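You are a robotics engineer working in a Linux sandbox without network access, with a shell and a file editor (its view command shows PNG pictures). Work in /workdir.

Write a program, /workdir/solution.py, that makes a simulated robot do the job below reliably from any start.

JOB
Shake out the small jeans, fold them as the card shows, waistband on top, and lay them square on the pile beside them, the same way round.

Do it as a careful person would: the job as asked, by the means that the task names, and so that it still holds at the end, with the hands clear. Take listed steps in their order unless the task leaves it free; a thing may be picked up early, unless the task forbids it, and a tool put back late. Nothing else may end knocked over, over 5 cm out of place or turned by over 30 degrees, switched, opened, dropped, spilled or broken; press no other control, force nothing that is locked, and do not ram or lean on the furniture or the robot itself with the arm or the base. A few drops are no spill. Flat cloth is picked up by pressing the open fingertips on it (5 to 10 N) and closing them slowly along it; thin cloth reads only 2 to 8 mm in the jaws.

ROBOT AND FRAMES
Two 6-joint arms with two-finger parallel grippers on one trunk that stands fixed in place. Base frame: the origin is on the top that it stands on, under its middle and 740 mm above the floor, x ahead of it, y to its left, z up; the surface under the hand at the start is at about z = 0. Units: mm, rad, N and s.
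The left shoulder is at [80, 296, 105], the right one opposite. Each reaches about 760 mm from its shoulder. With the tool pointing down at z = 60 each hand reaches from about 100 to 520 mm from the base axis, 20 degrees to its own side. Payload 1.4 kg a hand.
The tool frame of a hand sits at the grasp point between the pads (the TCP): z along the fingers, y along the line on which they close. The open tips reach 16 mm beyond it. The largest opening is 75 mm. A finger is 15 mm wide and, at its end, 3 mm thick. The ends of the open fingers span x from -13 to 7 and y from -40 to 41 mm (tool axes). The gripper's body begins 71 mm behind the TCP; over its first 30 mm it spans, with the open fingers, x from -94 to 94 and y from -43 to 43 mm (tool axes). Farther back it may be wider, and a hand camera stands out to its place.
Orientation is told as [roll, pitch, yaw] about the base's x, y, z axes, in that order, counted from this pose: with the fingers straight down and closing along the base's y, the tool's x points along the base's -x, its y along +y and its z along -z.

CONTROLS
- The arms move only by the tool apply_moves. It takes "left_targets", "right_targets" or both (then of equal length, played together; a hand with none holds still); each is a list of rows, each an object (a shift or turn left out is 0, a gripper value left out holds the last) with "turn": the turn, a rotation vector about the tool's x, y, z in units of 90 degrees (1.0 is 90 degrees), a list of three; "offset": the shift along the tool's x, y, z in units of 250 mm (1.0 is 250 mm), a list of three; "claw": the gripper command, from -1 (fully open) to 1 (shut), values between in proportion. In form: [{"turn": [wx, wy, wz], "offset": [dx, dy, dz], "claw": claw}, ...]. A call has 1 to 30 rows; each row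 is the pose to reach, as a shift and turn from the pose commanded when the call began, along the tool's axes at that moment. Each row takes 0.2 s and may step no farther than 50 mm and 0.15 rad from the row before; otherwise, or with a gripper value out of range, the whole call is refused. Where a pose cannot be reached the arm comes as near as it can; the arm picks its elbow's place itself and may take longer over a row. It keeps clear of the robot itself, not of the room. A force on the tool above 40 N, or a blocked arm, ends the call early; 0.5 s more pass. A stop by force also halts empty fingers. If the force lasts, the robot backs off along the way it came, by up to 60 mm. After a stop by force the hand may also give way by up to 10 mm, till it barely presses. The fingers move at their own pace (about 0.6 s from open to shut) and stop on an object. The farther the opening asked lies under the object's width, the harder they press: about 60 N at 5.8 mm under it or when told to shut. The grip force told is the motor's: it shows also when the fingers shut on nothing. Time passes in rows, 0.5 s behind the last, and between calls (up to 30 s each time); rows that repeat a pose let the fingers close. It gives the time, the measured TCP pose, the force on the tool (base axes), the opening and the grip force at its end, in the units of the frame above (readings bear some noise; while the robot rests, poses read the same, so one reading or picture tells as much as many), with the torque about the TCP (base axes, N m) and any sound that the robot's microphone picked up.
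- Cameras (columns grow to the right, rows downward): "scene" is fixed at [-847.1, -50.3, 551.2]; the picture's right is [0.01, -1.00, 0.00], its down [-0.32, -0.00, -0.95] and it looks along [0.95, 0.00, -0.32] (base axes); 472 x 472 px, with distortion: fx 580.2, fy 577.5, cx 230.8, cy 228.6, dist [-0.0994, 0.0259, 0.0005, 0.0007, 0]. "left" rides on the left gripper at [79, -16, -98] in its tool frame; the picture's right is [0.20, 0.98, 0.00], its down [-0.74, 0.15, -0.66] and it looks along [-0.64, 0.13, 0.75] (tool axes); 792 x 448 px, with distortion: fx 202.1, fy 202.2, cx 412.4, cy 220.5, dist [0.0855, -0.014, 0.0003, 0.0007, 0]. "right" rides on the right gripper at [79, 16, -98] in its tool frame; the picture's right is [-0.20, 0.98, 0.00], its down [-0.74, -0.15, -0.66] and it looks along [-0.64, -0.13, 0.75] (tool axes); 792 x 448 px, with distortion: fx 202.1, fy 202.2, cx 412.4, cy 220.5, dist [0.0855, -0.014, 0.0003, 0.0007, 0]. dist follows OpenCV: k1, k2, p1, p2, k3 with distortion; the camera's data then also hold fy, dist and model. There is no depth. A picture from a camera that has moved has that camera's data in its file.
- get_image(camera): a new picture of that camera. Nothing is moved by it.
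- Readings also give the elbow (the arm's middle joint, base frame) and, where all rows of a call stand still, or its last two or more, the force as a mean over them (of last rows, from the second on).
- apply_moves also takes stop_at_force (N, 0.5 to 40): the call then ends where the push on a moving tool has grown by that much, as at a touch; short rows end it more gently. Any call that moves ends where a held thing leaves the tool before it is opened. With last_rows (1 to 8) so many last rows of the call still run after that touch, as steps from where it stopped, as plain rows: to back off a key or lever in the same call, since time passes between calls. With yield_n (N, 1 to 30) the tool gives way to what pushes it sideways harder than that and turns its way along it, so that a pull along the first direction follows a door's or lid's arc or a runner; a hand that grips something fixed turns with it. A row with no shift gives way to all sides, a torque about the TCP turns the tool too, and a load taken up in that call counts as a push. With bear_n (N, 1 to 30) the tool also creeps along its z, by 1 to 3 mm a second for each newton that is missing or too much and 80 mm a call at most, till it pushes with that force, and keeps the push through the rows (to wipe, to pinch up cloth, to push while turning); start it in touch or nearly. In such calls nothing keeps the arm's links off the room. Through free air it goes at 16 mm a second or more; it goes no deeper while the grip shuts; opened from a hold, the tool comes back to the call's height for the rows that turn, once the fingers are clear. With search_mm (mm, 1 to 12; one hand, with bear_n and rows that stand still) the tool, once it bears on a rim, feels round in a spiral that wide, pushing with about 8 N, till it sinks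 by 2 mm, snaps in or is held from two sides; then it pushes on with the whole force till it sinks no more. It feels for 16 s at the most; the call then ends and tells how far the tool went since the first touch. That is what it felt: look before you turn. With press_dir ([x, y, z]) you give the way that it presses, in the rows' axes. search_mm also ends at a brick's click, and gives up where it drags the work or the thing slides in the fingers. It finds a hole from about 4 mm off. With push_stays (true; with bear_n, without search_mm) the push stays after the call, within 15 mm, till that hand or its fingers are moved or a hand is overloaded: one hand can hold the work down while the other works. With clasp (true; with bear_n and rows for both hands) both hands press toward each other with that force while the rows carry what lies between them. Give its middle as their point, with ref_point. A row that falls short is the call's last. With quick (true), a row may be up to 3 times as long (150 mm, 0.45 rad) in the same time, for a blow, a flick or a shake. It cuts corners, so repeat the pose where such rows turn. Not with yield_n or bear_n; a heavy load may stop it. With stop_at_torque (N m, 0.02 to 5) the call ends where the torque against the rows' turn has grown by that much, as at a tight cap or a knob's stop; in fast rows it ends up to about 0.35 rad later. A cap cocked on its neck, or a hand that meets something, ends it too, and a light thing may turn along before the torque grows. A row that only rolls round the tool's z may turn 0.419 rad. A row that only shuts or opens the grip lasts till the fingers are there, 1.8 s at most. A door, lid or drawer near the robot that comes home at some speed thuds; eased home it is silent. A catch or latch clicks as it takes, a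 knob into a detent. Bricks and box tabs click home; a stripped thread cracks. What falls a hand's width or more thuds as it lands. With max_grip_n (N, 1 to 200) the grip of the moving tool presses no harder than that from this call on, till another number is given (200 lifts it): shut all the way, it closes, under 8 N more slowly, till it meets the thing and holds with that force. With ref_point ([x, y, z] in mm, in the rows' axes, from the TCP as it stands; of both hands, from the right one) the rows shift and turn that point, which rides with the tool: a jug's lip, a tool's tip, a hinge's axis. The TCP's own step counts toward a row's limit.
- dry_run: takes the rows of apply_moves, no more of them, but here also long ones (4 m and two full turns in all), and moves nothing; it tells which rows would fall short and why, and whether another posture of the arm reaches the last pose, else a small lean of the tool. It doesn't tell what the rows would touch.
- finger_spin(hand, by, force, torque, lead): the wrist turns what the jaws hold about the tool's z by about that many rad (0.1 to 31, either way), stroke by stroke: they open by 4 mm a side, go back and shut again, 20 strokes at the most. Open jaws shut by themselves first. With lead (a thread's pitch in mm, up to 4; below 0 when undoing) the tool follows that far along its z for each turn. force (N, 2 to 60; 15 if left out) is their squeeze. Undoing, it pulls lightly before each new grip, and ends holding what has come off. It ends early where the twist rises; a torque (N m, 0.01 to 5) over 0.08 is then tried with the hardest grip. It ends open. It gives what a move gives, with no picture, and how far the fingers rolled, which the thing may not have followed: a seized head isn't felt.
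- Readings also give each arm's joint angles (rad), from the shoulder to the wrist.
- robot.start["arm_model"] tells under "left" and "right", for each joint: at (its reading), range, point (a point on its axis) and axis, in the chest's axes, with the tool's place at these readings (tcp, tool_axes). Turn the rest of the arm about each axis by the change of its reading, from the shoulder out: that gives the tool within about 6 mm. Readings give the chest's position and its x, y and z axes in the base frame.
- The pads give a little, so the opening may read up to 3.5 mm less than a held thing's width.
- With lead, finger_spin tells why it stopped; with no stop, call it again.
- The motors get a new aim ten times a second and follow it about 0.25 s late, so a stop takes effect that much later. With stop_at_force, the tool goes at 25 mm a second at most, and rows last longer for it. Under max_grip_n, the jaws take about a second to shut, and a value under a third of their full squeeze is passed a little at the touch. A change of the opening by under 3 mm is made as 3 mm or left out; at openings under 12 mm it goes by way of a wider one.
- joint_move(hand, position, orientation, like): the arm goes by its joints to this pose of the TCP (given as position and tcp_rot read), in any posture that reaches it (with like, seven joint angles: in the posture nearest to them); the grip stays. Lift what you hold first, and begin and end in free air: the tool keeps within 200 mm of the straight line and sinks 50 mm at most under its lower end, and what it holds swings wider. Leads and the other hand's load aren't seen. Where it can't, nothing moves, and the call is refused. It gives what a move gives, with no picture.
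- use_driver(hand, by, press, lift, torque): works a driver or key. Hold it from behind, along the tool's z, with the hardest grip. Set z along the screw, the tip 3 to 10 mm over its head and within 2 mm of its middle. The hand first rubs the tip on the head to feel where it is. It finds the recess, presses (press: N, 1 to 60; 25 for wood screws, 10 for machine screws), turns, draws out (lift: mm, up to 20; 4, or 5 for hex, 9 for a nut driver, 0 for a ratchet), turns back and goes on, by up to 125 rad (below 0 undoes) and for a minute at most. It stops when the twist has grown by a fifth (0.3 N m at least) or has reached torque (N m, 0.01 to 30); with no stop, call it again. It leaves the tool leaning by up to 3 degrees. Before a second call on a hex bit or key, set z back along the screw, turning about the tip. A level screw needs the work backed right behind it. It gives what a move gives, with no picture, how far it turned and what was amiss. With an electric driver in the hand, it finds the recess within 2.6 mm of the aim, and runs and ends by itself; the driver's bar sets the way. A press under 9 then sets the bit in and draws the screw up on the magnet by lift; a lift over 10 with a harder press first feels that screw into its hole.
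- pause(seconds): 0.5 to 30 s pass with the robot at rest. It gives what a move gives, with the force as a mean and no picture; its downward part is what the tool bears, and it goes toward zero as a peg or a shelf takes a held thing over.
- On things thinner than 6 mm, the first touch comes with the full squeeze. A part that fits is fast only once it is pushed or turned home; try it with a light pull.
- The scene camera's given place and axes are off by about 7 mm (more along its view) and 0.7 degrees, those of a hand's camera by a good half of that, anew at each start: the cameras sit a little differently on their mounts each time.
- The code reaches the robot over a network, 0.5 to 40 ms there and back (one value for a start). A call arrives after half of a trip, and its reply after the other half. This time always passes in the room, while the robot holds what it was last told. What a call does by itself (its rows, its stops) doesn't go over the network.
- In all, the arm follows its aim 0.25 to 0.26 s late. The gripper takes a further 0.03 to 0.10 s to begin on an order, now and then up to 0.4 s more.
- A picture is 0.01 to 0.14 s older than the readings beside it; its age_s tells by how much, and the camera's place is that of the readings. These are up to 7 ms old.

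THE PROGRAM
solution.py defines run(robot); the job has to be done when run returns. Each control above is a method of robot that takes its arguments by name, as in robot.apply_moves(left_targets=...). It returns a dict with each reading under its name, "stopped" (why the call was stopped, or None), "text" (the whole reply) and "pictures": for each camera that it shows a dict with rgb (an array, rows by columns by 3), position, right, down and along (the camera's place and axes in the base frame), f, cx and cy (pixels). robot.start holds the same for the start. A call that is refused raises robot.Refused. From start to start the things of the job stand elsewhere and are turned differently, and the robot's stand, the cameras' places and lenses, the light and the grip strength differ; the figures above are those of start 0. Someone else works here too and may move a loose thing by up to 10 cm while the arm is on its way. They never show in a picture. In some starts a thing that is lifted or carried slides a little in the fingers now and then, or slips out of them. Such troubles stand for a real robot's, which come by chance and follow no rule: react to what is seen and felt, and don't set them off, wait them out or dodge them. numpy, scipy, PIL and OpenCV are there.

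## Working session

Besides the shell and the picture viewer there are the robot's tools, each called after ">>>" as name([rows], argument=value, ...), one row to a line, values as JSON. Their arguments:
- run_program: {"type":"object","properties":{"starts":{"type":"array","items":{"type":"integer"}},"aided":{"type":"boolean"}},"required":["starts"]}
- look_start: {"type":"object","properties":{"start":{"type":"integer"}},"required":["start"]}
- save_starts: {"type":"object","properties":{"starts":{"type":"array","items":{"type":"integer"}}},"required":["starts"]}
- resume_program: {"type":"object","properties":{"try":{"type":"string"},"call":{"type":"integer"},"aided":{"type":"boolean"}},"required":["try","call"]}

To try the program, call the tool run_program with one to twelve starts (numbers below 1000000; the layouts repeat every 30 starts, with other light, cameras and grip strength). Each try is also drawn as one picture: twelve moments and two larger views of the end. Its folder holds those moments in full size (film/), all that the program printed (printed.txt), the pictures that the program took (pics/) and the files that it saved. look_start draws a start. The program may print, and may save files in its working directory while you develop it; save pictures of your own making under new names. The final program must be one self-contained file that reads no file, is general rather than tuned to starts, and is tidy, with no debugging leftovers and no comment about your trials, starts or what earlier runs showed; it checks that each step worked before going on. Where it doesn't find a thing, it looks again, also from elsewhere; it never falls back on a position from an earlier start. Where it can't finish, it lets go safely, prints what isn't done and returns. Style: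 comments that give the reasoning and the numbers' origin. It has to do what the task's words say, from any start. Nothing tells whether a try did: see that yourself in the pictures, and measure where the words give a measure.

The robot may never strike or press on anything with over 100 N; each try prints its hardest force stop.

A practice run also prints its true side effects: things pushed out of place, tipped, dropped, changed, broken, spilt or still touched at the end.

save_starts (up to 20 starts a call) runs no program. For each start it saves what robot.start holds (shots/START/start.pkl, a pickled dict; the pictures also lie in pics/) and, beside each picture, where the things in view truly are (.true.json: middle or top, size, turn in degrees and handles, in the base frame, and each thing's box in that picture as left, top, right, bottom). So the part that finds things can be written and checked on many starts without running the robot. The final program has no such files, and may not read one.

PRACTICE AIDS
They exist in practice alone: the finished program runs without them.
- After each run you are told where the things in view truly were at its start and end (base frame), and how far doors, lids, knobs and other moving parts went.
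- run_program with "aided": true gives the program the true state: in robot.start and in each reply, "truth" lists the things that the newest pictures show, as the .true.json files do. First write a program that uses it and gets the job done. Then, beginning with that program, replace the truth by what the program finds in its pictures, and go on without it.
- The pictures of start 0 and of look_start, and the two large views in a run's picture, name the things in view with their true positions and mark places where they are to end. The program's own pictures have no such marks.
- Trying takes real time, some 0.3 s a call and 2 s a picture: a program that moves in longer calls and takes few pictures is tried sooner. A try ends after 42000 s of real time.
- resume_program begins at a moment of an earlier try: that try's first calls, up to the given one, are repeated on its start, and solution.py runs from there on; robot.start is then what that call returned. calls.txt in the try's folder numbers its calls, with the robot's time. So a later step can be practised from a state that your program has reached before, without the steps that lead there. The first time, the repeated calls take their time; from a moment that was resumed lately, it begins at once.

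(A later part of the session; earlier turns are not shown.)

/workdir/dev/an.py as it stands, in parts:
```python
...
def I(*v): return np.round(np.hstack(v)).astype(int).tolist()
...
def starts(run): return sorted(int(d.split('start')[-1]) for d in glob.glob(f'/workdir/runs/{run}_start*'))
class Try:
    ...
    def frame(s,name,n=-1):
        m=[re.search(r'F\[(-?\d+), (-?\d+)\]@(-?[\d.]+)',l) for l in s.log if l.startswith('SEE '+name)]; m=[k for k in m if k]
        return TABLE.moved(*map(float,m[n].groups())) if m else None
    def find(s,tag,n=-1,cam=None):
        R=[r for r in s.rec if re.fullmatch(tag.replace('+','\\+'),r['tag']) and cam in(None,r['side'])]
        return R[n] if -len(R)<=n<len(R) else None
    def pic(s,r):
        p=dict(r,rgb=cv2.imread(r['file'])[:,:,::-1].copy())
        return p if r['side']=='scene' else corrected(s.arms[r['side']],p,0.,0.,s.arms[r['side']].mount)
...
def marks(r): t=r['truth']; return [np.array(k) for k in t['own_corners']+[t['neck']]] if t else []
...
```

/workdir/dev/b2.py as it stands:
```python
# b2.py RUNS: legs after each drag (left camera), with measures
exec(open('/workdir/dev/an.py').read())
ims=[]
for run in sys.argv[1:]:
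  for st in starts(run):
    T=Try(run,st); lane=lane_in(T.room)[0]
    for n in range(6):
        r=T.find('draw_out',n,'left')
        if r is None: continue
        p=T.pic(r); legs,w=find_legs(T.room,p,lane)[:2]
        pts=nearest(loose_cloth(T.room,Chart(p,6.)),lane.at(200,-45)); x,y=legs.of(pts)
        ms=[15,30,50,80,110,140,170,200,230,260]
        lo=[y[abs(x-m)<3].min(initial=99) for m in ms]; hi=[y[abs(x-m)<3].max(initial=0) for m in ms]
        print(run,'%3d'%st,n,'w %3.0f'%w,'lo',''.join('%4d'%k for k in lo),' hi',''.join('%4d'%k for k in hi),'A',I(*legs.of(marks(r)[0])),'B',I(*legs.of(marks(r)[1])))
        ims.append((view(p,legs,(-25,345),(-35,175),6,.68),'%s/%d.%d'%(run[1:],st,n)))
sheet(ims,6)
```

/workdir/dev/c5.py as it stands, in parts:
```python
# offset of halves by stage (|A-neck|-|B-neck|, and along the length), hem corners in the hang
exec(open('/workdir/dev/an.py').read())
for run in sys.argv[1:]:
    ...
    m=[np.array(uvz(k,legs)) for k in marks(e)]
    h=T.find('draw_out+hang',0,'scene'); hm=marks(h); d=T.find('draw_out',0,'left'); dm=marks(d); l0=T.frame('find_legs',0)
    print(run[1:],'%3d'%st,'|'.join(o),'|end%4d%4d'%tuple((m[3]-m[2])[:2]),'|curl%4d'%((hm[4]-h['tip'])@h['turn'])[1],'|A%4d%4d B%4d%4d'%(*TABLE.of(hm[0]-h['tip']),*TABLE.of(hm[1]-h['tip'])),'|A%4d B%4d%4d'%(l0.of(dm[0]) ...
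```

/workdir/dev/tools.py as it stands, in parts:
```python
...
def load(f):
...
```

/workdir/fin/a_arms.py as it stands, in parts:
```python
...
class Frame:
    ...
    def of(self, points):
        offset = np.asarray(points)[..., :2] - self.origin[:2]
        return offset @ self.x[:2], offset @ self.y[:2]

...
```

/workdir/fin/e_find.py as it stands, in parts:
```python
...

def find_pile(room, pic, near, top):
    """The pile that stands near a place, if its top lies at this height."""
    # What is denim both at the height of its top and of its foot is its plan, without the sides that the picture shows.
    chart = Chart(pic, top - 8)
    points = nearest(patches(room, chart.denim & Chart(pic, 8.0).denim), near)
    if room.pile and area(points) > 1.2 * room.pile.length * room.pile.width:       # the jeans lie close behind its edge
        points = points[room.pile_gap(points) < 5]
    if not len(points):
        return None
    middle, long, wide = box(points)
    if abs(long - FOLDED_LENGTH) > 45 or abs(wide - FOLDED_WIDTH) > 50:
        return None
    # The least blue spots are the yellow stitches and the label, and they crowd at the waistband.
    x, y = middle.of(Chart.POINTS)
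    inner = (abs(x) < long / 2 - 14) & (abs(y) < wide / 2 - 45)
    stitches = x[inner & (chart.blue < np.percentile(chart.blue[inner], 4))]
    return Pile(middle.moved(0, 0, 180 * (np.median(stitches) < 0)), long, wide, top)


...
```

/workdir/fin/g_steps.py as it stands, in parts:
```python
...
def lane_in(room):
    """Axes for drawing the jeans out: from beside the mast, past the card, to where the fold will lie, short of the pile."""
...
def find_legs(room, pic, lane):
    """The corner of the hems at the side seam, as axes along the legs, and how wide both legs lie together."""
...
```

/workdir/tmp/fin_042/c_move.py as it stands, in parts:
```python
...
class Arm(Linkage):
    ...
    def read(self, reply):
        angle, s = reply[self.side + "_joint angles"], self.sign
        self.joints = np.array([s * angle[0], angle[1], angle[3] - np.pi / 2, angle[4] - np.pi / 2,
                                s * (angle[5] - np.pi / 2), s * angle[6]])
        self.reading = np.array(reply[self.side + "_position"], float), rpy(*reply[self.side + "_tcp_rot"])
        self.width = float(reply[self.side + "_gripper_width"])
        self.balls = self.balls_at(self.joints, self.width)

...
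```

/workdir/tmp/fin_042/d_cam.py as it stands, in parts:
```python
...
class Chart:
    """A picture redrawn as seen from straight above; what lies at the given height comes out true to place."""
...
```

```bash
cd /workdir; python3 dev/b2.py 040 041 043 | cut -c1-150
```

```text
040  34 0 w 124 lo    6   3   0  -1   0   2   0   0  -1  -1  hi  109 112 109 112 115 120 122 125 130 133 A [-3, 11] B [39, 23]
040  61 0 w 122 lo   17   9   3   1   0   0  -1   0   0   0  hi  122 122 121 119 119 122 122 122 122 123 A [2, 24] B [39, 15]
040  61 1 w 115 lo    4   2   0  -2   0   0   0   0   0  -2  hi  109 110 111 111 113 114 116 117 119 121 A [2, 12] B [25, 11]
040  85 0 w 129 lo    3   1   0  -1   0   0   0   0  -1   0  hi  120 124 120 118 127 129 128 132 135 137 A [-1, 9] B [36, 36]
040  97 0 w 114 lo    3   0  -1  -1   1   0   0   0   0   0  hi  106 108 108 110 111 113 114 115 116 117 A [-2, 12] B [17, 11]
040  97 1 w 115 lo    2   1   0   0   0   0   0  -1   0   0  hi  106 107 105 109 111 112 114 115 117 119 A [-2, 10] B [17, 18]
040 126 0 w 111 lo    7   4   0  -2   0   3   0  -1  -1  -2  hi  106 108 108 108 109 109 111 111 112 113 A [-2, 9] B [43, 21]
040 126 1 w 111 lo    7   3   0   0   1   1   0   0  -1   0  hi  108 108 107 109 109 109 111 111 114 115 A [-2, 10] B [31, 17]
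040 159 0 w 124 lo   19  14  10   0   0   3  -1  -3  -1   4  hi  118 118 114 114 111 113 121 127 133 139 A [5, 119] B [60, 3]
040 159 1 w 135 lo   34  27  16   0  -2   1   0   0   0   0  hi  108 130 137 131 125 129 128 126 124 122 A [37, 139] B [38, 40]
040 188 0 w 124 lo    3   0  -1   0   0   1   0   0   0  -1  hi  105 117 115 116 117 122 123 125 128 131 A [-1, 2] B [25, 19]
040 223 0 w 120 lo   15   4   0   0   0   0   0   0   0   0  hi  121 120 118 118 118 119 117 117 118 116 A [0, 16] B [25, 3]
040 250 0 w 136 lo    2   0  -2   0   1   1   0   0   0   0  hi  105 116 117 116 122 130 135 137 141 144 A [-2, 5] B [33, 26]
040 250 1 w 133 lo    3   2  -1  -1   1   0   0   0   0   0  hi  107 113 113 114 120 129 133 136 140 145 A [-3, 8] B [34, 20]
040 287 0 w 155 lo    7   3   2   0   0   0  -1   0   0   0  hi  105 105 103 160 135 142 146 148 153 152 A [-5, 4] B [113, 94]
040 287 1 w 146 lo    6   2   0   1   0   0   0   0   0   0  hi  103 105 103 141 138 129 134 136 139 140 A [-4, 3] B [125, 91]
040 316 0 w 116 lo    4   1   0   0   0   1   0   0   0   0  hi  109 109 108 111 112 113 115 118 119 119 A [3, 10] B [38, 9]
040 358 0 w 114 lo   12   6   2   0   0   0   0   0   0  -1  hi  103 114 113 108 109 111 112 114 117 121 A [1, 24] B [51, 38]
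040 358 1 w 119 lo   12   5   0  -1   1   1   0   0   0  -2  hi  104 117 114 114 118 120 115 114 115 117 A [0, 19] B [35, 33]
041  48 0 w 138 lo   33   9  -2   0   0   0   0   1   0  -1  hi  102 138 128 125 134 134 136 141 141 143 A [47, 49] B [80, 79]
041  86 0 w 136 lo    3   0  -1  -1   0   0   0   0   0  -1  hi  107 119 116 118 125 132 135 138 139 142 A [-5, 10] B [22, 29]
041  86 1 w 131 lo    2   1   0   0   0   0   0   0   0  -1  hi  106 119 116 117 123 128 132 133 133 136 A [-5, 11] B [21, 27]
041 119 0 w 127 lo    2   0  -1   0  -1   2   1  -1  -1   0  hi  113 114 116 117 123 124 127 129 132 133 A [-2, 2] B [34, 65]
041 119 1 w 124 lo    5   4   0   0   0   0   0   0   0   0  hi  109 119 110 113 122 122 123 123 128 131 A [0, 11] B [36, 63]
041 147 0 w 163 lo   96  71  10   3  -2   0  -2  -1   0   1  hi  162 160 161 163 160 158 156 155 144 125 A [33, 67] B [45, 15]
041 147 1 w 159 lo   70  14   9   0   0   0   0   0   1   0  hi  159 162 160 156 158 156 154 151 149 145 A [12, 69] B [29, 16]
041 147 2 w 168 lo   68  11   9   0   0   0   0   0   0   0  hi  164 169 169 168 163 160 156 151 145 140 A [9, 69] B [26, 16]
041 147 3 w 165 lo   61   9   5   0   1  -1   0   0   0   0  hi  160 165 165 165 163 157 151 146 140 135 A [7, 67] B [22, 16]
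041 147 4 w 168 lo   63  11   5   0   0  -1   0   0   0   0  hi  162 165 167 168 169 160 154 147 140 132 A [5, 69] B [19, 16]
041 147 5 w 171 lo   62   9   4   0   0  -1  -1   0   0   0  hi  163 166 169 171 172 169 162 153 144 136 A [2, 68] B [17, 16]
041 165 0 w 147 lo    4   2   1   0   0   0   0   0   0  -1  hi  124 130 129 128 136 141 146 153 157 164 A [-1, 9] B [82, 124]
041 200 0 w 213 lo   11   4   2   1   0   0  -1   0   0   1  hi  206 207 209 210 209 212 213 210 201 192 A [5, 101] B [18, 12]
041 200 1 w 167 lo   25   0   1   1   0   0   0   0   1   0  hi  144 146 149 153 159 163 167 171 175 178 A [6, 40] B [19, 10]
041 200 2 w 156 lo    4   2   0   0   0  -1  -1  -1   0   0  hi  133 135 138 142 148 152 156 160 164 170 A [5, 30] B [13, 8]
041 200 3 w 156 lo    0   1   0   1   0  -1   0  -1   0   1  hi  137 139 141 144 147 153 156 159 163 168 A [5, 34] B [13, 10]
041 200 4 w 157 lo    2   1   0   1   0   0  -1  -1   0   0  hi  137 138 141 145 149 150 156 160 162 167 A [6, 32] B [14, 7]
041 221 0 w 121 lo    3   0   0  -1   0   0   0   0  -1   0  hi  104 106 106 107 111 111 119 125 126 130 A [2, 7] B [28, 3]
041 221 1 w 125 lo    2   1  -1  -1   0   0   0   0   0   0  hi  104 106 105 109 117 121 125 128 130 132 A [2, 6] B [24, 10]
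041 259 0 w 116 lo    3   0  -1  -1   0   0   1   0  -1   0  hi  109 111 108 111 112 113 116 116 119 122 A [0, 9] B [25, 26]
041 294 0 w 119 lo    6   3   0   0   0   0   0   0   0   0  hi  112 113 110 112 112 114 118 122 124 127 A [1, 13] B [42, 13]
041 294 1 w 125 lo    5   3   0  -1   0   0   0   0   0   0  hi  113 119 118 116 121 123 126 126 127 128 A [1, 13] B [32, 23]
041 312 0 w 122 lo    3   1   0   0   0   0   0   0   0   0  hi  110 111 107 110 115 121 122 125 129 133 A [-1, 9] B [22, 15]
041 312 1 w 125 lo    4   1   0   0   1   0   0  -1   0   0  hi  115 114 112 113 120 123 126 127 129 134 A [0, 8] B [18, 19]
041 330 0 w 115 lo    6   3   0   0   0   0   0   0   0   0  hi  113 113 111 112 114 114 116 119 126 131 A [-1, 15] B [35, 8]
041 381 0 w 120 lo    6   3   0  -2   0   2   1   0  -1  -1  hi  107 119 116 114 120 120 116 115 117 120 A [-2, 9] B [51, 48]
041 381 1 w 114 lo    5   3   0   0   0   1   0   0   0  -1  hi  106 109 106 109 113 112 114 114 117 120 A [-3, 8] B [47, 39]
043  48 0 w 131 lo    1  -1  -1  -1   0   1   1   0   0  -1  hi   99 119 118 119 125 129 130 130 132 135 A [-1, 7] B [21, 28]
043  86 0 w 140 lo    1   0  -1   0   1   0   0   0   0   1  hi  126 123 124 126 134 137 140 142 146 150 A [-3, 0] B [11, 26]
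043  86 1 w 133 lo    4   3   0   0   0   0   0   0   0   0  hi  112 109 111 117 123 129 132 136 140 145 A [-2, 2] B [77, 108]
043 294 0 w 119 lo    4   2   1   0   0   0   0   0   0   0  hi  111 114 113 115 116 117 120 121 124 128 A [0, 12] B [26, 11]
043 445 0 w 130 lo    1  -1  -4  -3   0   3   1   1  -2   0  hi  109 111 112 116 120 124 126 130 133 137 A [8, 4] B [41, 18]
043 479 0 w 130 lo    0  -1  -3  -1   0   0   0   0  -1   0  hi   99 123 124 122 122 126 127 129 131 133 A [-1, -1] B [17, 35]
043 534 0 w 134 lo    5   3   0   0   0   0   0   0   0  -1  hi  110 113 128 126 126 132 135 136 137 138 A [2, 10] B [37, 33]
043 534 1 w 141 lo    3   2   0   0   0   0   0   0   0  -1  hi  133 132 130 131 136 140 141 143 144 147 A [1, 9] B [15, 37]
043 534 2 w 141 lo    3   1   0   0   0   0   0   0   0   0  hi  110 138 135 133 135 141 142 142 142 143 A [1, 10] B [21, 44]
043 534 3 w 141 lo    3   2   1   0   0   0   0   0   0   0  hi  133 130 130 131 137 140 142 144 145 147 A [0, 10] B [14, 36]
043 548 0 w 127 lo    3   1   0  -1   1   0   0  -1  -1   0  hi  108 122 119 117 122 125 126 127 128 129 A [1, 1] B [17, 20]
043 560 0 w 131 lo   29  21   3   0   0   1  -1  -1   0   1  hi  132 132 129 129 129 129 129 130 129 129 A [-4, 41] B [34, 8]
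043 589 0 w 125 lo    3   0  -1   0   0   1   0   0   0  -1  hi  102 104 104 106 118 123 124 127 130 133 A [2, 7] B [22, 16]
043 619 0 w 132 lo   21  17  11   0  -1  -1  -1   0   0   1  hi  129 130 131 130 131 131 131 132 132 133 A [2, 27] B [61, 36]
043 619 1 w 128 lo    7   5   1   0   0  -1   0   0   0   1  hi  115 118 117 120 122 125 127 130 134 136 A [3, 13] B [57, 40]
043 621 0 w 148 lo   12  11   8   3   0  -1  -3  -1  -2   9  hi  114 113 112 112 127 137 145 155 163 172 A [4, 117] B [99, 77]
043 621 1 w 143 lo   11   8   6   3   0   0  -2  -2  -2   7  hi  113 112 112 111 122 131 139 149 157 168 A [2, 115] B [96, 80]
043 621 2 w 126 lo   23  14   5   1   0  -2  -1   0   0   2  hi   89 109 127 118 114 121 122 122 123 140 A [43, 125] B [119, 79]
043 718 0 w 124 lo   12   7   5   0   0  -1   0   0   0   0  hi  122 122 122 121 122 123 122 122 123 124 A [0, 23] B [24, 15]
```

View /workdir/tmp/a.png

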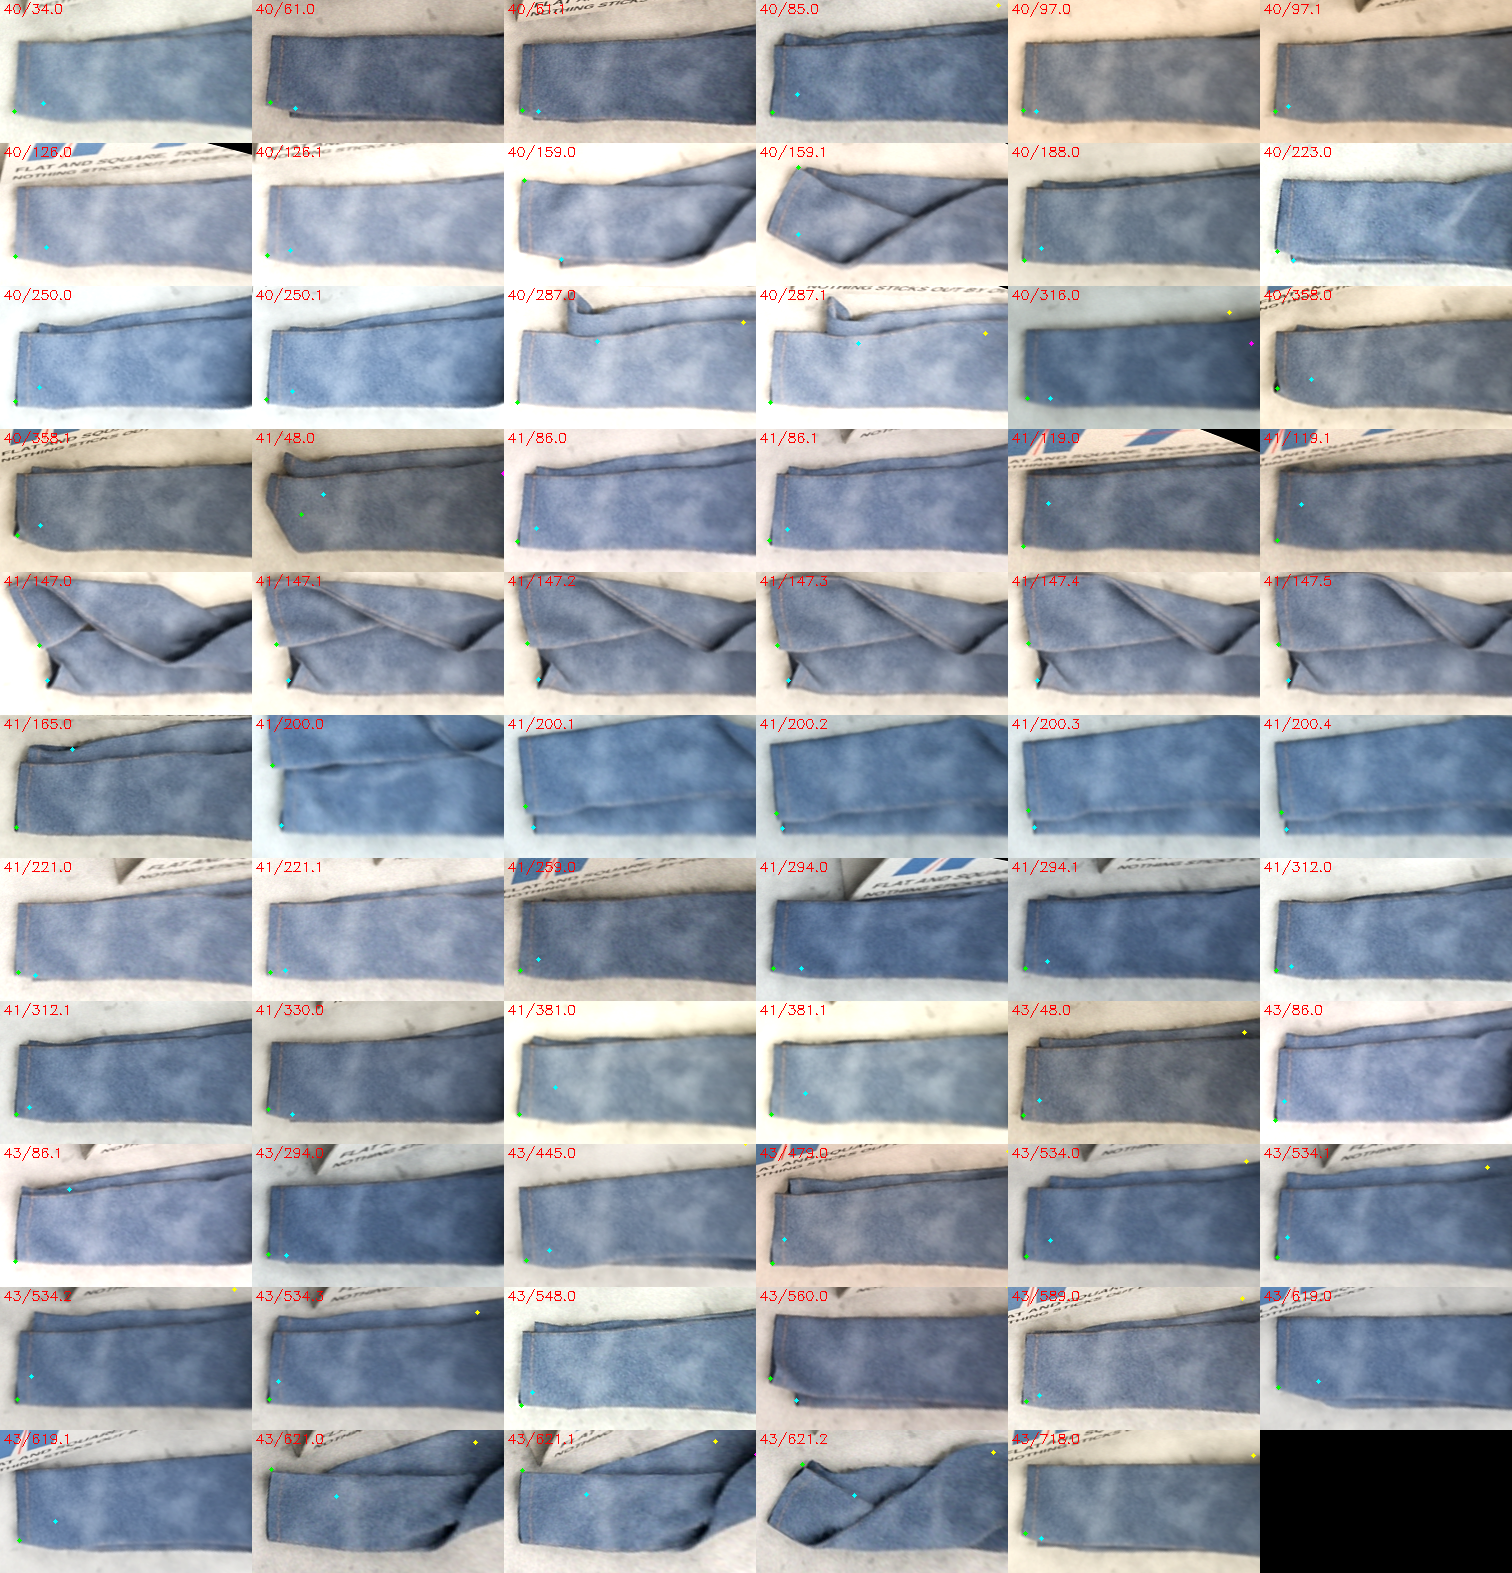

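```bash
cd /workdir; sed -n '/^class Chart/,/^def /p' fin/e_find.py fin/d_cam.py; cat dev/c5.py; python3 dev/c5.py 044 | cut -c1-200; cat > dev/d3.py <<'E'
exec(open('/workdir/dev/an.py').read())
rows=[]
for run in sys.argv[1:]:
  for st in starts(run):
    T=Try(run,st); lane=lane_in(T.room)[0]
    for n in range(9):
        r=T.find('draw_out',n,'left')
        if r is None: continue
        p=T.pic(r); legs,w=find_legs(T.room,p,lane)[:2]
        if legs is None: continue
        ch=Chart(p,6.); x,y=legs.of(Chart.POINTS); m=(x>40)&(x<290)&(y>25)&(y<85)
        L=ndimage.gaussian_filter(ch.light,1.)[m]
        rows.append((np.percentile(L,2)/np.median(L),np.percentile(L,5)/np.percentile(L,90),f'{run}/{st}.{n} w {w:.0f} A{I(*legs.of(marks(r)[0]))} B{I(*legs.of(marks(r)[1]))}'))
rows.sort()
for a,b,s in rows[:45]: print('%.2f %.2f'%(a,b),s)
print(len(rows),np.percentile([r[0] for r in rows],[30,50,90])*100)
E
python3 dev/d3.py 040 041 042 043 044
```

```text
class Chart:
    """A picture redrawn as seen from straight above; what lies at the given height comes out true to place."""
    CELL = 2.0
    POINTS = TABLE.at(*np.meshgrid(np.arange(-200, 1000, CELL), np.arange(-280, 500, CELL), indexing="ij"))

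    def __init__(self, pic, height):
        self.height, self.eye = height, pic["position"]
        self.rgb, self.seen = sampled(pic, self.POINTS + height * UP)
        self.seen &= length((self.POINTS - pic["position"])[..., :2]) < 2.0 * pic["position"][2]    # not too slanting
        # Blue against red, counted from the light table's, doesn't change with shade or colour cast.
        blue, light = np.log((self.rgb[..., 2] + 8) / (self.rgb[..., 0] + 8)), self.rgb.sum(-1)
        if not self.seen.any():
            raise Trouble("the camera doesn't show the table")
        self.cast = pic.get("cast") or np.median(blue[self.seen & (light >= np.percentile(light[self.seen], 70))])
        self.blue = blue - self.cast
        self.light = light / (np.percentile(light[self.seen], 80) + 1)
        # Denim has 0.3 to 0.6; closing bridges its yellow stitches.
        self.denim = ndimage.binary_closing(self.seen & (ndimage.gaussian_filter(self.blue, 0.7) > 0.14), iterations=2)


def viewpoint(arm, points, avoid=()):
# offset of halves by stage (|A-neck|-|B-neck|, and along the length), hem corners in the hang
exec(open('/workdir/dev/an.py').read())
for run in sys.argv[1:]:
  for st in starts(run):
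    T=Try(run,st); legs=T.frame('find_legs'); o=[]
    e=T.find('lay_on_pile.look_at_jeans',0)
    if e is None: continue
    for tag,n,c in (('join_corners+f',-1,'left'),('hoist+f',-1,'left'),('grip_flat+f',1,'left'),('grip_flat+sq',1,'left')):
        r=T.find(tag,n,c)
        if r and r['truth']:
            m=marks(r); o.append('%4d%4d%4d'%tuple((m[3]-m[2])@r['turn']))
        else: o.append(' '*12)
    m=[np.array(uvz(k,legs)) for k in marks(e)]
    h=T.find('draw_out+hang',0,'scene'); hm=marks(h); d=T.find('draw_out',0,'left'); dm=marks(d); l0=T.frame('find_legs',0)
    print(run[1:],'%3d'%st,'|'.join(o),'|end%4d%4d'%tuple((m[3]-m[2])[:2]),'|curl%4d'%((hm[4]-h['tip'])@h['turn'])[1],'|A%4d%4d B%4d%4d'%(*TABLE.of(hm[0]-h['tip']),*TABLE.of(hm[1]-h['tip'])),'|A%4d B%4d%4d'%(l0.of(dm[0])[1],*l0.of(dm[1])))
44 654    7   2  19|  10   3  14|  10   3  14|   6   9  18 |end   4   9 |curl  88 |A  22 -13 B  40  -5 |A  12 B  27  20
44 665    5   3   4|   4   3  -4|   5   2  -3|   9   6   6 |end  10  -8 |curl  65 |A  11 -71 B  44 -56 |A   0 B  28  11
44 691  -11   4  13|  -7   2  20|  -8   4  18|  -5  11  21 |end  35 -12 |curl  90 |A  41 -67 B  67 -12 |A   4 B  21  48
44 741    0   3   2|   1   2  -3|   2   2  -4|   4  15   6 |end   6  -5 |curl  68 |A   2 -59 B  43 -31 |A   3 B  47  43
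44 759   10   2   0|  11   1  -6|  10   0  -8|  15  12  -4 |end  17  -7 |curl  79 |A  10 -61 B  60 -36 |A   0 B  66  38
44 797   -4   2  17|  -2   3  19|  -1   3  17|  -2  13  12 |end  21 -12 |curl  87 |A  31 -23 B  50  -3 |A   0 B  39  22
44 830   12   2   6|  14   2  -1|  16   1   0|  13   7   0 |end  13  -5 |curl  79 |A  14 -28 B  35 -20 |A   9 B  41  18
44 867    2   4   3|   5   2  -2|   5   2  -2|   4   9   1 |end   9 -11 |curl  95 |A   4 -27 B  39 -18 |A   8 B  33  12
44 885   -1   2   5|   0   2   2|   0   3   3|  20  25  27 |end   6  -9 |curl  65 |A  11 -49 B  44 -20 |A   6 B  29  39
44 928    0   1  -4|   2   1  -9|   3   1  -9|  -5   5  -5 |end   4 -12 |curl  88 |A -21 -14 B  14 -11 |A   8 B  35  17
44 949    7   2  -2|   5   0  -7|   6   0  -8|   5   9  -4 |end  21 -20 |curl 100 |A  24 -29 B  47 -25 |A  12 B  25  17
44 978    0   3  12|   1   2  11|   2   2  10|   9  18  11 |end  14   9 |curl  82 |A  13 -22 B  41 -22 |A  17 B  52  40
0.27 0.31 041/147.0 w 163 A[33, 67] B[45, 15]
0.40 0.53 043/621.1 w 143 A[2, 115] B[96, 80]
0.41 0.53 043/621.0 w 148 A[4, 117] B[99, 77]
0.43 0.48 040/159.1 w 135 A[37, 139] B[38, 40]
0.47 0.58 040/159.0 w 124 A[5, 119] B[60, 3]
0.55 0.66 043/621.2 w 126 A[43, 125] B[119, 79]
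0.60 0.66 041/147.2 w 168 A[9, 69] B[26, 16]
0.63 0.68 041/147.1 w 159 A[12, 69] B[29, 16]
0.66 0.67 041/147.3 w 165 A[7, 67] B[22, 16]
0.67 0.68 041/147.4 w 168 A[5, 69] B[19, 16]
0.67 0.69 042/159.0 w 158 A[-5, 67] B[13, 1]
0.71 0.70 041/147.5 w 171 A[2, 68] B[17, 16]
0.76 0.72 044/691.2 w 148 A[6, 6] B[12, 48]
0.79 0.71 041/48.0 w 138 A[47, 49] B[80, 79]
0.79 0.78 044/797.7 w 144 A[0, 4] B[21, 22]
0.79 0.77 044/691.7 w 143 A[7, 4] B[7, 48]
0.80 0.78 044/797.4 w 143 A[0, 3] B[20, 21]
0.80 0.74 044/978.0 w 118 A[-3, 18] B[52, 41]
0.80 0.74 042/119.1 w 134 A[-2, 3] B[16, 32]
0.81 0.78 041/86.0 w 136 A[-5, 10] B[22, 29]
0.81 0.74 043/294.0 w 119 A[0, 12] B[26, 11]
0.81 0.76 044/949.2 w 136 A[2, 6] B[31, 37]
0.81 0.74 043/48.0 w 131 A[-1, 7] B[21, 28]
0.81 0.79 044/797.5 w 139 A[0, 4] B[15, 22]
0.81 0.76 041/119.1 w 124 A[0, 11] B[36, 63]
0.81 0.75 042/159.2 w 139 A[-3, 49] B[7, 10]
0.81 0.75 040/61.1 w 115 A[2, 12] B[25, 11]
0.81 0.75 042/48.4 w 134 A[-3, 9] B[12, 34]
0.81 0.79 044/797.8 w 143 A[0, 4] B[11, 28]
0.82 0.76 044/691.3 w 146 A[7, 4] B[6, 52]
0.82 0.75 042/48.1 w 127 A[-4, 13] B[10, 34]
0.82 0.75 040/316.0 w 116 A[3, 10] B[38, 9]
0.82 0.75 044/949.3 w 130 A[0, 14] B[17, 26]
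0.82 0.77 044/949.1 w 120 A[2, 11] B[22, 6]
0.82 0.75 042/119.2 w 130 A[-3, 3] B[22, 27]
0.82 0.76 040/358.0 w 114 A[1, 24] B[51, 38]
0.82 0.75 042/48.2 w 129 A[-2, 15] B[16, 35]
0.82 0.75 042/294.4 w 127 A[1, 14] B[27, 17]
0.82 0.75 043/534.3 w 141 A[0, 10] B[14, 36]
0.82 0.76 044/978.1 w 124 A[-7, 18] B[28, 38]
0.82 0.76 044/978.5 w 123 A[-3, 13] B[25, 19]
0.82 0.75 042/48.3 w 133 A[-3, 13] B[16, 32]
0.82 0.78 044/797.3 w 148 A[0, 3] B[13, 27]
0.82 0.76 042/119.0 w 133 A[-2, 2] B[32, 36]
0.82 0.74 040/61.0 w 122 A[2, 24] B[39, 15]
202 [83.1 84.6 87.8]
```

```bash
cd /workdir; cat > dev/d4.py <<'E'
# end table from truth corners in the pile's axes + find_pile on the end picture
exec(open('/workdir/dev/an.py').read())
for run in sys.argv[1:]:
  for st in starts(run):
    T=Try(run,st); e=T.find('inspect',0)
    if not e: continue
    t=e['truth']; c=np.array([T.pile.of(np.array(k)) for k in t['corners']]); c=c[np.argsort(np.arctan2(c[:,1],c[:,0]))]
    d=abs(c)-[120.5,93]
    top=float(re.findall(r'SEE find_pile .* ([\d.]+)\)',"\n".join(T.log))[-1]); F=T.frame('find_pile')
    P=find_pile(T.room,T.pic(e),F.origin,top+30)
    print(run[1:],'%3d'%st,' '.join('%4d%4d'%tuple(k) for k in d),'neck',I(*T.pile.of(np.array(t['neck']))),'top',int(t['top_z']),P and (I(*F.of(P.middle.origin),np.degrees(P.middle.angle-F.angle),P.length,P.width)))
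E
python3 dev/d4.py 041 042 043 044; sed -n '/^def find_pile/,/^def pile_top/p' fin/e_find.py; python3 - <<'E'
import pickle
R=pickle.load(open('/workdir/runs/044_start654/rec.pkl','rb'))[0]; print(R[-1]['truth']); print(R[-1]['pile']); print(R[1]['truth'])
E
```

```text
41  48   -4 -13    0 -38  -14  -5    0   0 neck [120, -52] top 123 [0, 10, 0, 248, 178]
41  86   13 -27  -23 -17  -20 -20  -15   5 neck [97, -76] top 130 [-7, 8, -4, 245, 179]
41 119   -2 -18    3 -56  -14 -18    0 -20 neck [96, -28] top 125 [10, 0, 0, 258, 180]
41 147   -7 -25   -6 -21  -28 -18    1 -10 neck [114, -71] top 128 [4, 5, 1, 243, 170]
41 165   -7   7  -11 -32  -24 -15  -11  11 neck [106, -48] top 127 [3, 7, 0, 248, 202]
41 200  -28   1   -5 -29  -28 -15   -8   0 neck [103, -67] top 131 [6, 1, 0, 238, 184]
41 221  -15  10   13 -23   -5 -13    0 -31 neck [134, -69] top 120 [5, -1, 6, 252, 197]
41 259    3 -18   -4 -19  -10 -18    7 -21 neck [116, -74] top 120 [-3, -2, 0, 254, 184]
41 294  -10  -6    8 -30   -9 -13    7 -34 neck [129, -63] top 117 [6, 3, 6, 260, 191]
41 312    0 -15  -15 -13  -16 -27   -8  -8 neck [105, -79] top 116 [-4, 1, 0, 244, 186]
41 330    0 -17   -3 -15  -17 -21    0 -20 neck [118, -76] top 122 [6, 2, 0, 250, 170]
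41 381    1 -10   -7 -19  -20 -12   11 -27 neck [113, -74] top 122 [-6, 0, 1, 246, 180]
42  48  -10 -29   -1 -54   -5  -7  -23   6 neck [86, -49] top 133 [10, 7, -2, 246, 177]
42  86  -11  -2   -5 -44  -34 -18   -5 -36 neck [92, -41] top 126 [1, -3, 2, 248, 188]
42 119    4 -22    8 -20    6 -24    1 -16 neck [129, -72] top 119 [7, 5, 2, 260, 176]
42 126   -3 -14   -4 -22  -22 -19   -6 -10 neck [115, -71] top 121 [2, 2, 1, 238, 180]
42 147  -10  -9  -11 -19  -21 -19    0 -26 neck [107, -74] top 123 [5, 2, 0, 244, 182]
42 159    3 -39  -31  -2  -22 -13   -5   3 neck [92, -83] top 122 [-1, 5, -3, 246, 174]
42 165    6 -38  -10 -21  -23 -11   -5   0 neck [110, -71] top 119 [-2, 6, -3, 252, 177]
42 200   -8   0   -2 -25  -19 -20    9 -37 neck [118, -67] top 119 [-2, 3, 6, 248, 197]
42 221  -15  -8    8 -26  -19 -15    1 -31 neck [130, -64] top 119 [6, 4, 7, 248, 190]
42 250    6 -15  -17 -15  -22 -28   -5   0 neck [103, -78] top 121 [-9, 6, 0, 240, 182]
42 287    0  -8   -9 -25  -25 -20   13 -32 neck [111, -64] top 122 [-12, -1, 0, 236, 182]
42 294    3 -27  -14 -39   -2 -28   -3  -8 neck [76, -62] top 131 [1, 6, -3, 249, 179]
43  48    9 -40  -10 -29    1 -17  -19  29 neck [109, -57] top 119 [6, 16, -5, 253, 195]
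43  86    8 -30  -33 -17  -29 -11   -2  -1 neck [88, -73] top 120 [-9, 7, 0, 240, 176]
43 294    2 -16   -1 -25   -8 -30    6 -16 neck [119, -68] top 122 [1, 4, 0, 260, 176]
43 445  -17   0    4 -22  -30  -8   12 -27 neck [125, -70] top 119 [2, 1, 4, 260, 188]
43 479  -10  -3    4 -21  -22 -18    1 -34 neck [125, -71] top 121 [5, 1, 4, 251, 188]
43 534    3 -14   -7 -29   -2 -32    0 -22 neck [115, -55] top 122 [-1, 5, 0, 254, 174]
43 548    3   1   -3 -25  -21 -26   15 -27 neck [117, -67] top 120 [-11, 1, 6, 253, 194]
43 560    6 -11   -7 -19  -25 -16   15 -25 neck [113, -74] top 121 [-6, 1, 2, 258, 186]
43 589  -13  10   11 -35   -4 -19    6 -24 neck [129, -51] top 118 [7, 5, 9, 253, 187]
43 619  -10 -19    1 -22  -25 -12   -1 -15 neck [122, -70] top 121 [8, 4, 1, 248, 179]
43 718   -8 -22    8 -25   -2 -20    0 -20 neck [129, -67] top 118 [10, 2, 2, 265, 181]
44 654    5 -16  -10 -18  -18 -18    9 -19 neck [111, -71] top 118 [-7, 2, 0, 242, 180]
44 665    3 -10  -13 -30  -27  -4    1  -5 neck [106, -59] top 125 [-10, 1, 0, 250, 180]
44 691   12 -30  -18 -35   -3  -5  -25  17 neck [70, -35] top 128 [-1, 7, -6, 246, 189]
44 741   -5  -7    0 -20  -14 -19   -3 -27 neck [120, -72] top 123 [2, -1, 0, 244, 182]
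44 759    0 -20   -2 -24  -13 -15    7 -20 neck [118, -69] top 119 [0, 4, 1, 247, 170]
44 797  -22 -18    1 -26    7 -17   23 -40 neck [62, -40] top 129 None
44 830    8 -27  -10 -17  -15 -19   -8   0 neck [108, -74] top 121 [-4, 5, -2, 250, 176]
44 867   -6   5    5 -27   -8 -17    5 -22 neck [125, -62] top 118 [0, 1, 7, 256, 192]
44 885  -10  -4    8 -22  -12 -14  -12 -13 neck [129, -71] top 122 [6, 2, 2, 250, 181]
44 928   -2 -18    8 -33   -1 -27    4 -17 neck [127, -55] top 119 [5, 5, 1, 259, 176]
44 949 -115   6   10 -76  -89 168    5   8 neck [119, 16] top 134 None
44 978  -13   0    4 -51  -12  -4   13 -45 neck [121, -45] top 126 [1, 6, 7, 250, 178]
def find_pile(room, pic, near, top):
    """The pile that stands near a place, if its top lies at this height."""
    # What is denim both at the height of its top and of its foot is its plan, without the sides that the picture shows.
    chart = Chart(pic, top - 8)
    points = nearest(patches(room, chart.denim & Chart(pic, 8.0).denim), near)
    if room.pile and area(points) > 1.2 * room.pile.length * room.pile.width:       # the jeans lie close behind its edge
        points = points[room.pile_gap(points) < 5]
    if not len(points):
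        return None
    middle, long, wide = box(points)
    if abs(long - FOLDED_LENGTH) > 45 or abs(wide - FOLDED_WIDTH) > 50:
        return None
    # The least blue spots are the yellow stitches and the label, and they crowd at the waistband.
    x, y = middle.of(Chart.POINTS)
    inner = (abs(x) < long / 2 - 14) & (abs(y) < wide / 2 - 45)
    stitches = x[inner & (chart.blue < np.percentile(chart.blue[inner], 4))]
    return Pile(middle.moved(0, 0, 180 * (np.median(stitches) < 0)), long, wide, top)


def pile_top(pics, near):
{'name': 'small jeans', 'centre': [494.0, -483.0, 91.0], 'corners': [[513.0, -356.0, 87.0], [346.0, -522.0, 87.0], [456.0, -625.0, 85.0], [626.0, -457.0, 88.0]], 'top_z': 118.0, 'own_corners': [[446.0, -498.0, 78.0], [437.0, -497.0, 83.0], [542.0, -383.0, 118.0], [537.0, -393.0, 101.0]], 'lies_open': 0.24, 'neck': [626.0, -457.0, 88.0]}
[{'name': 'folded small jeans', 'centre': [494.0, -481.0, 64.0], 'size': [186.0, 241.0, 26.0], 'yaw': -45.0, 'tilt': 0, 'foot_top_z': [52.0, 77.0]}, {'name': 'folded small jeans', 'centre': [484.0, -484.0, 39.0], 'size': [186.0, 241.0, 26.0], 'yaw': -44.0, 'tilt': 0, 'foot_top_z': [24.0, 53.0]}, {'name': 'folded small jeans', 'centre': [495.0, -481.0, 13.0], 'size': [186.0, 241.0, 26.0], 'yaw': -46.0, 'tilt': 0, 'foot_top_z': [-1.0, 27.0]}]
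{'name': 'small jeans', 'centre': [217.0, -162.0, 19.0], 'corners': [[54.0, -82.0, 20.0], [269.0, -448.0, 10.0], [361.0, -399.0, 9.0], [257.0, -40.0, 30.0]], 'top_z': 74.0, 'own_corners': [[269.0, -448.0, 10.0], [316.0, -172.0, 5.0], [305.0, -179.0, 8.0], [201.0, -122.0, 2.0]], 'lies_open': 0.39, 'neck': [279.0, -87.0, 3.0]}
```

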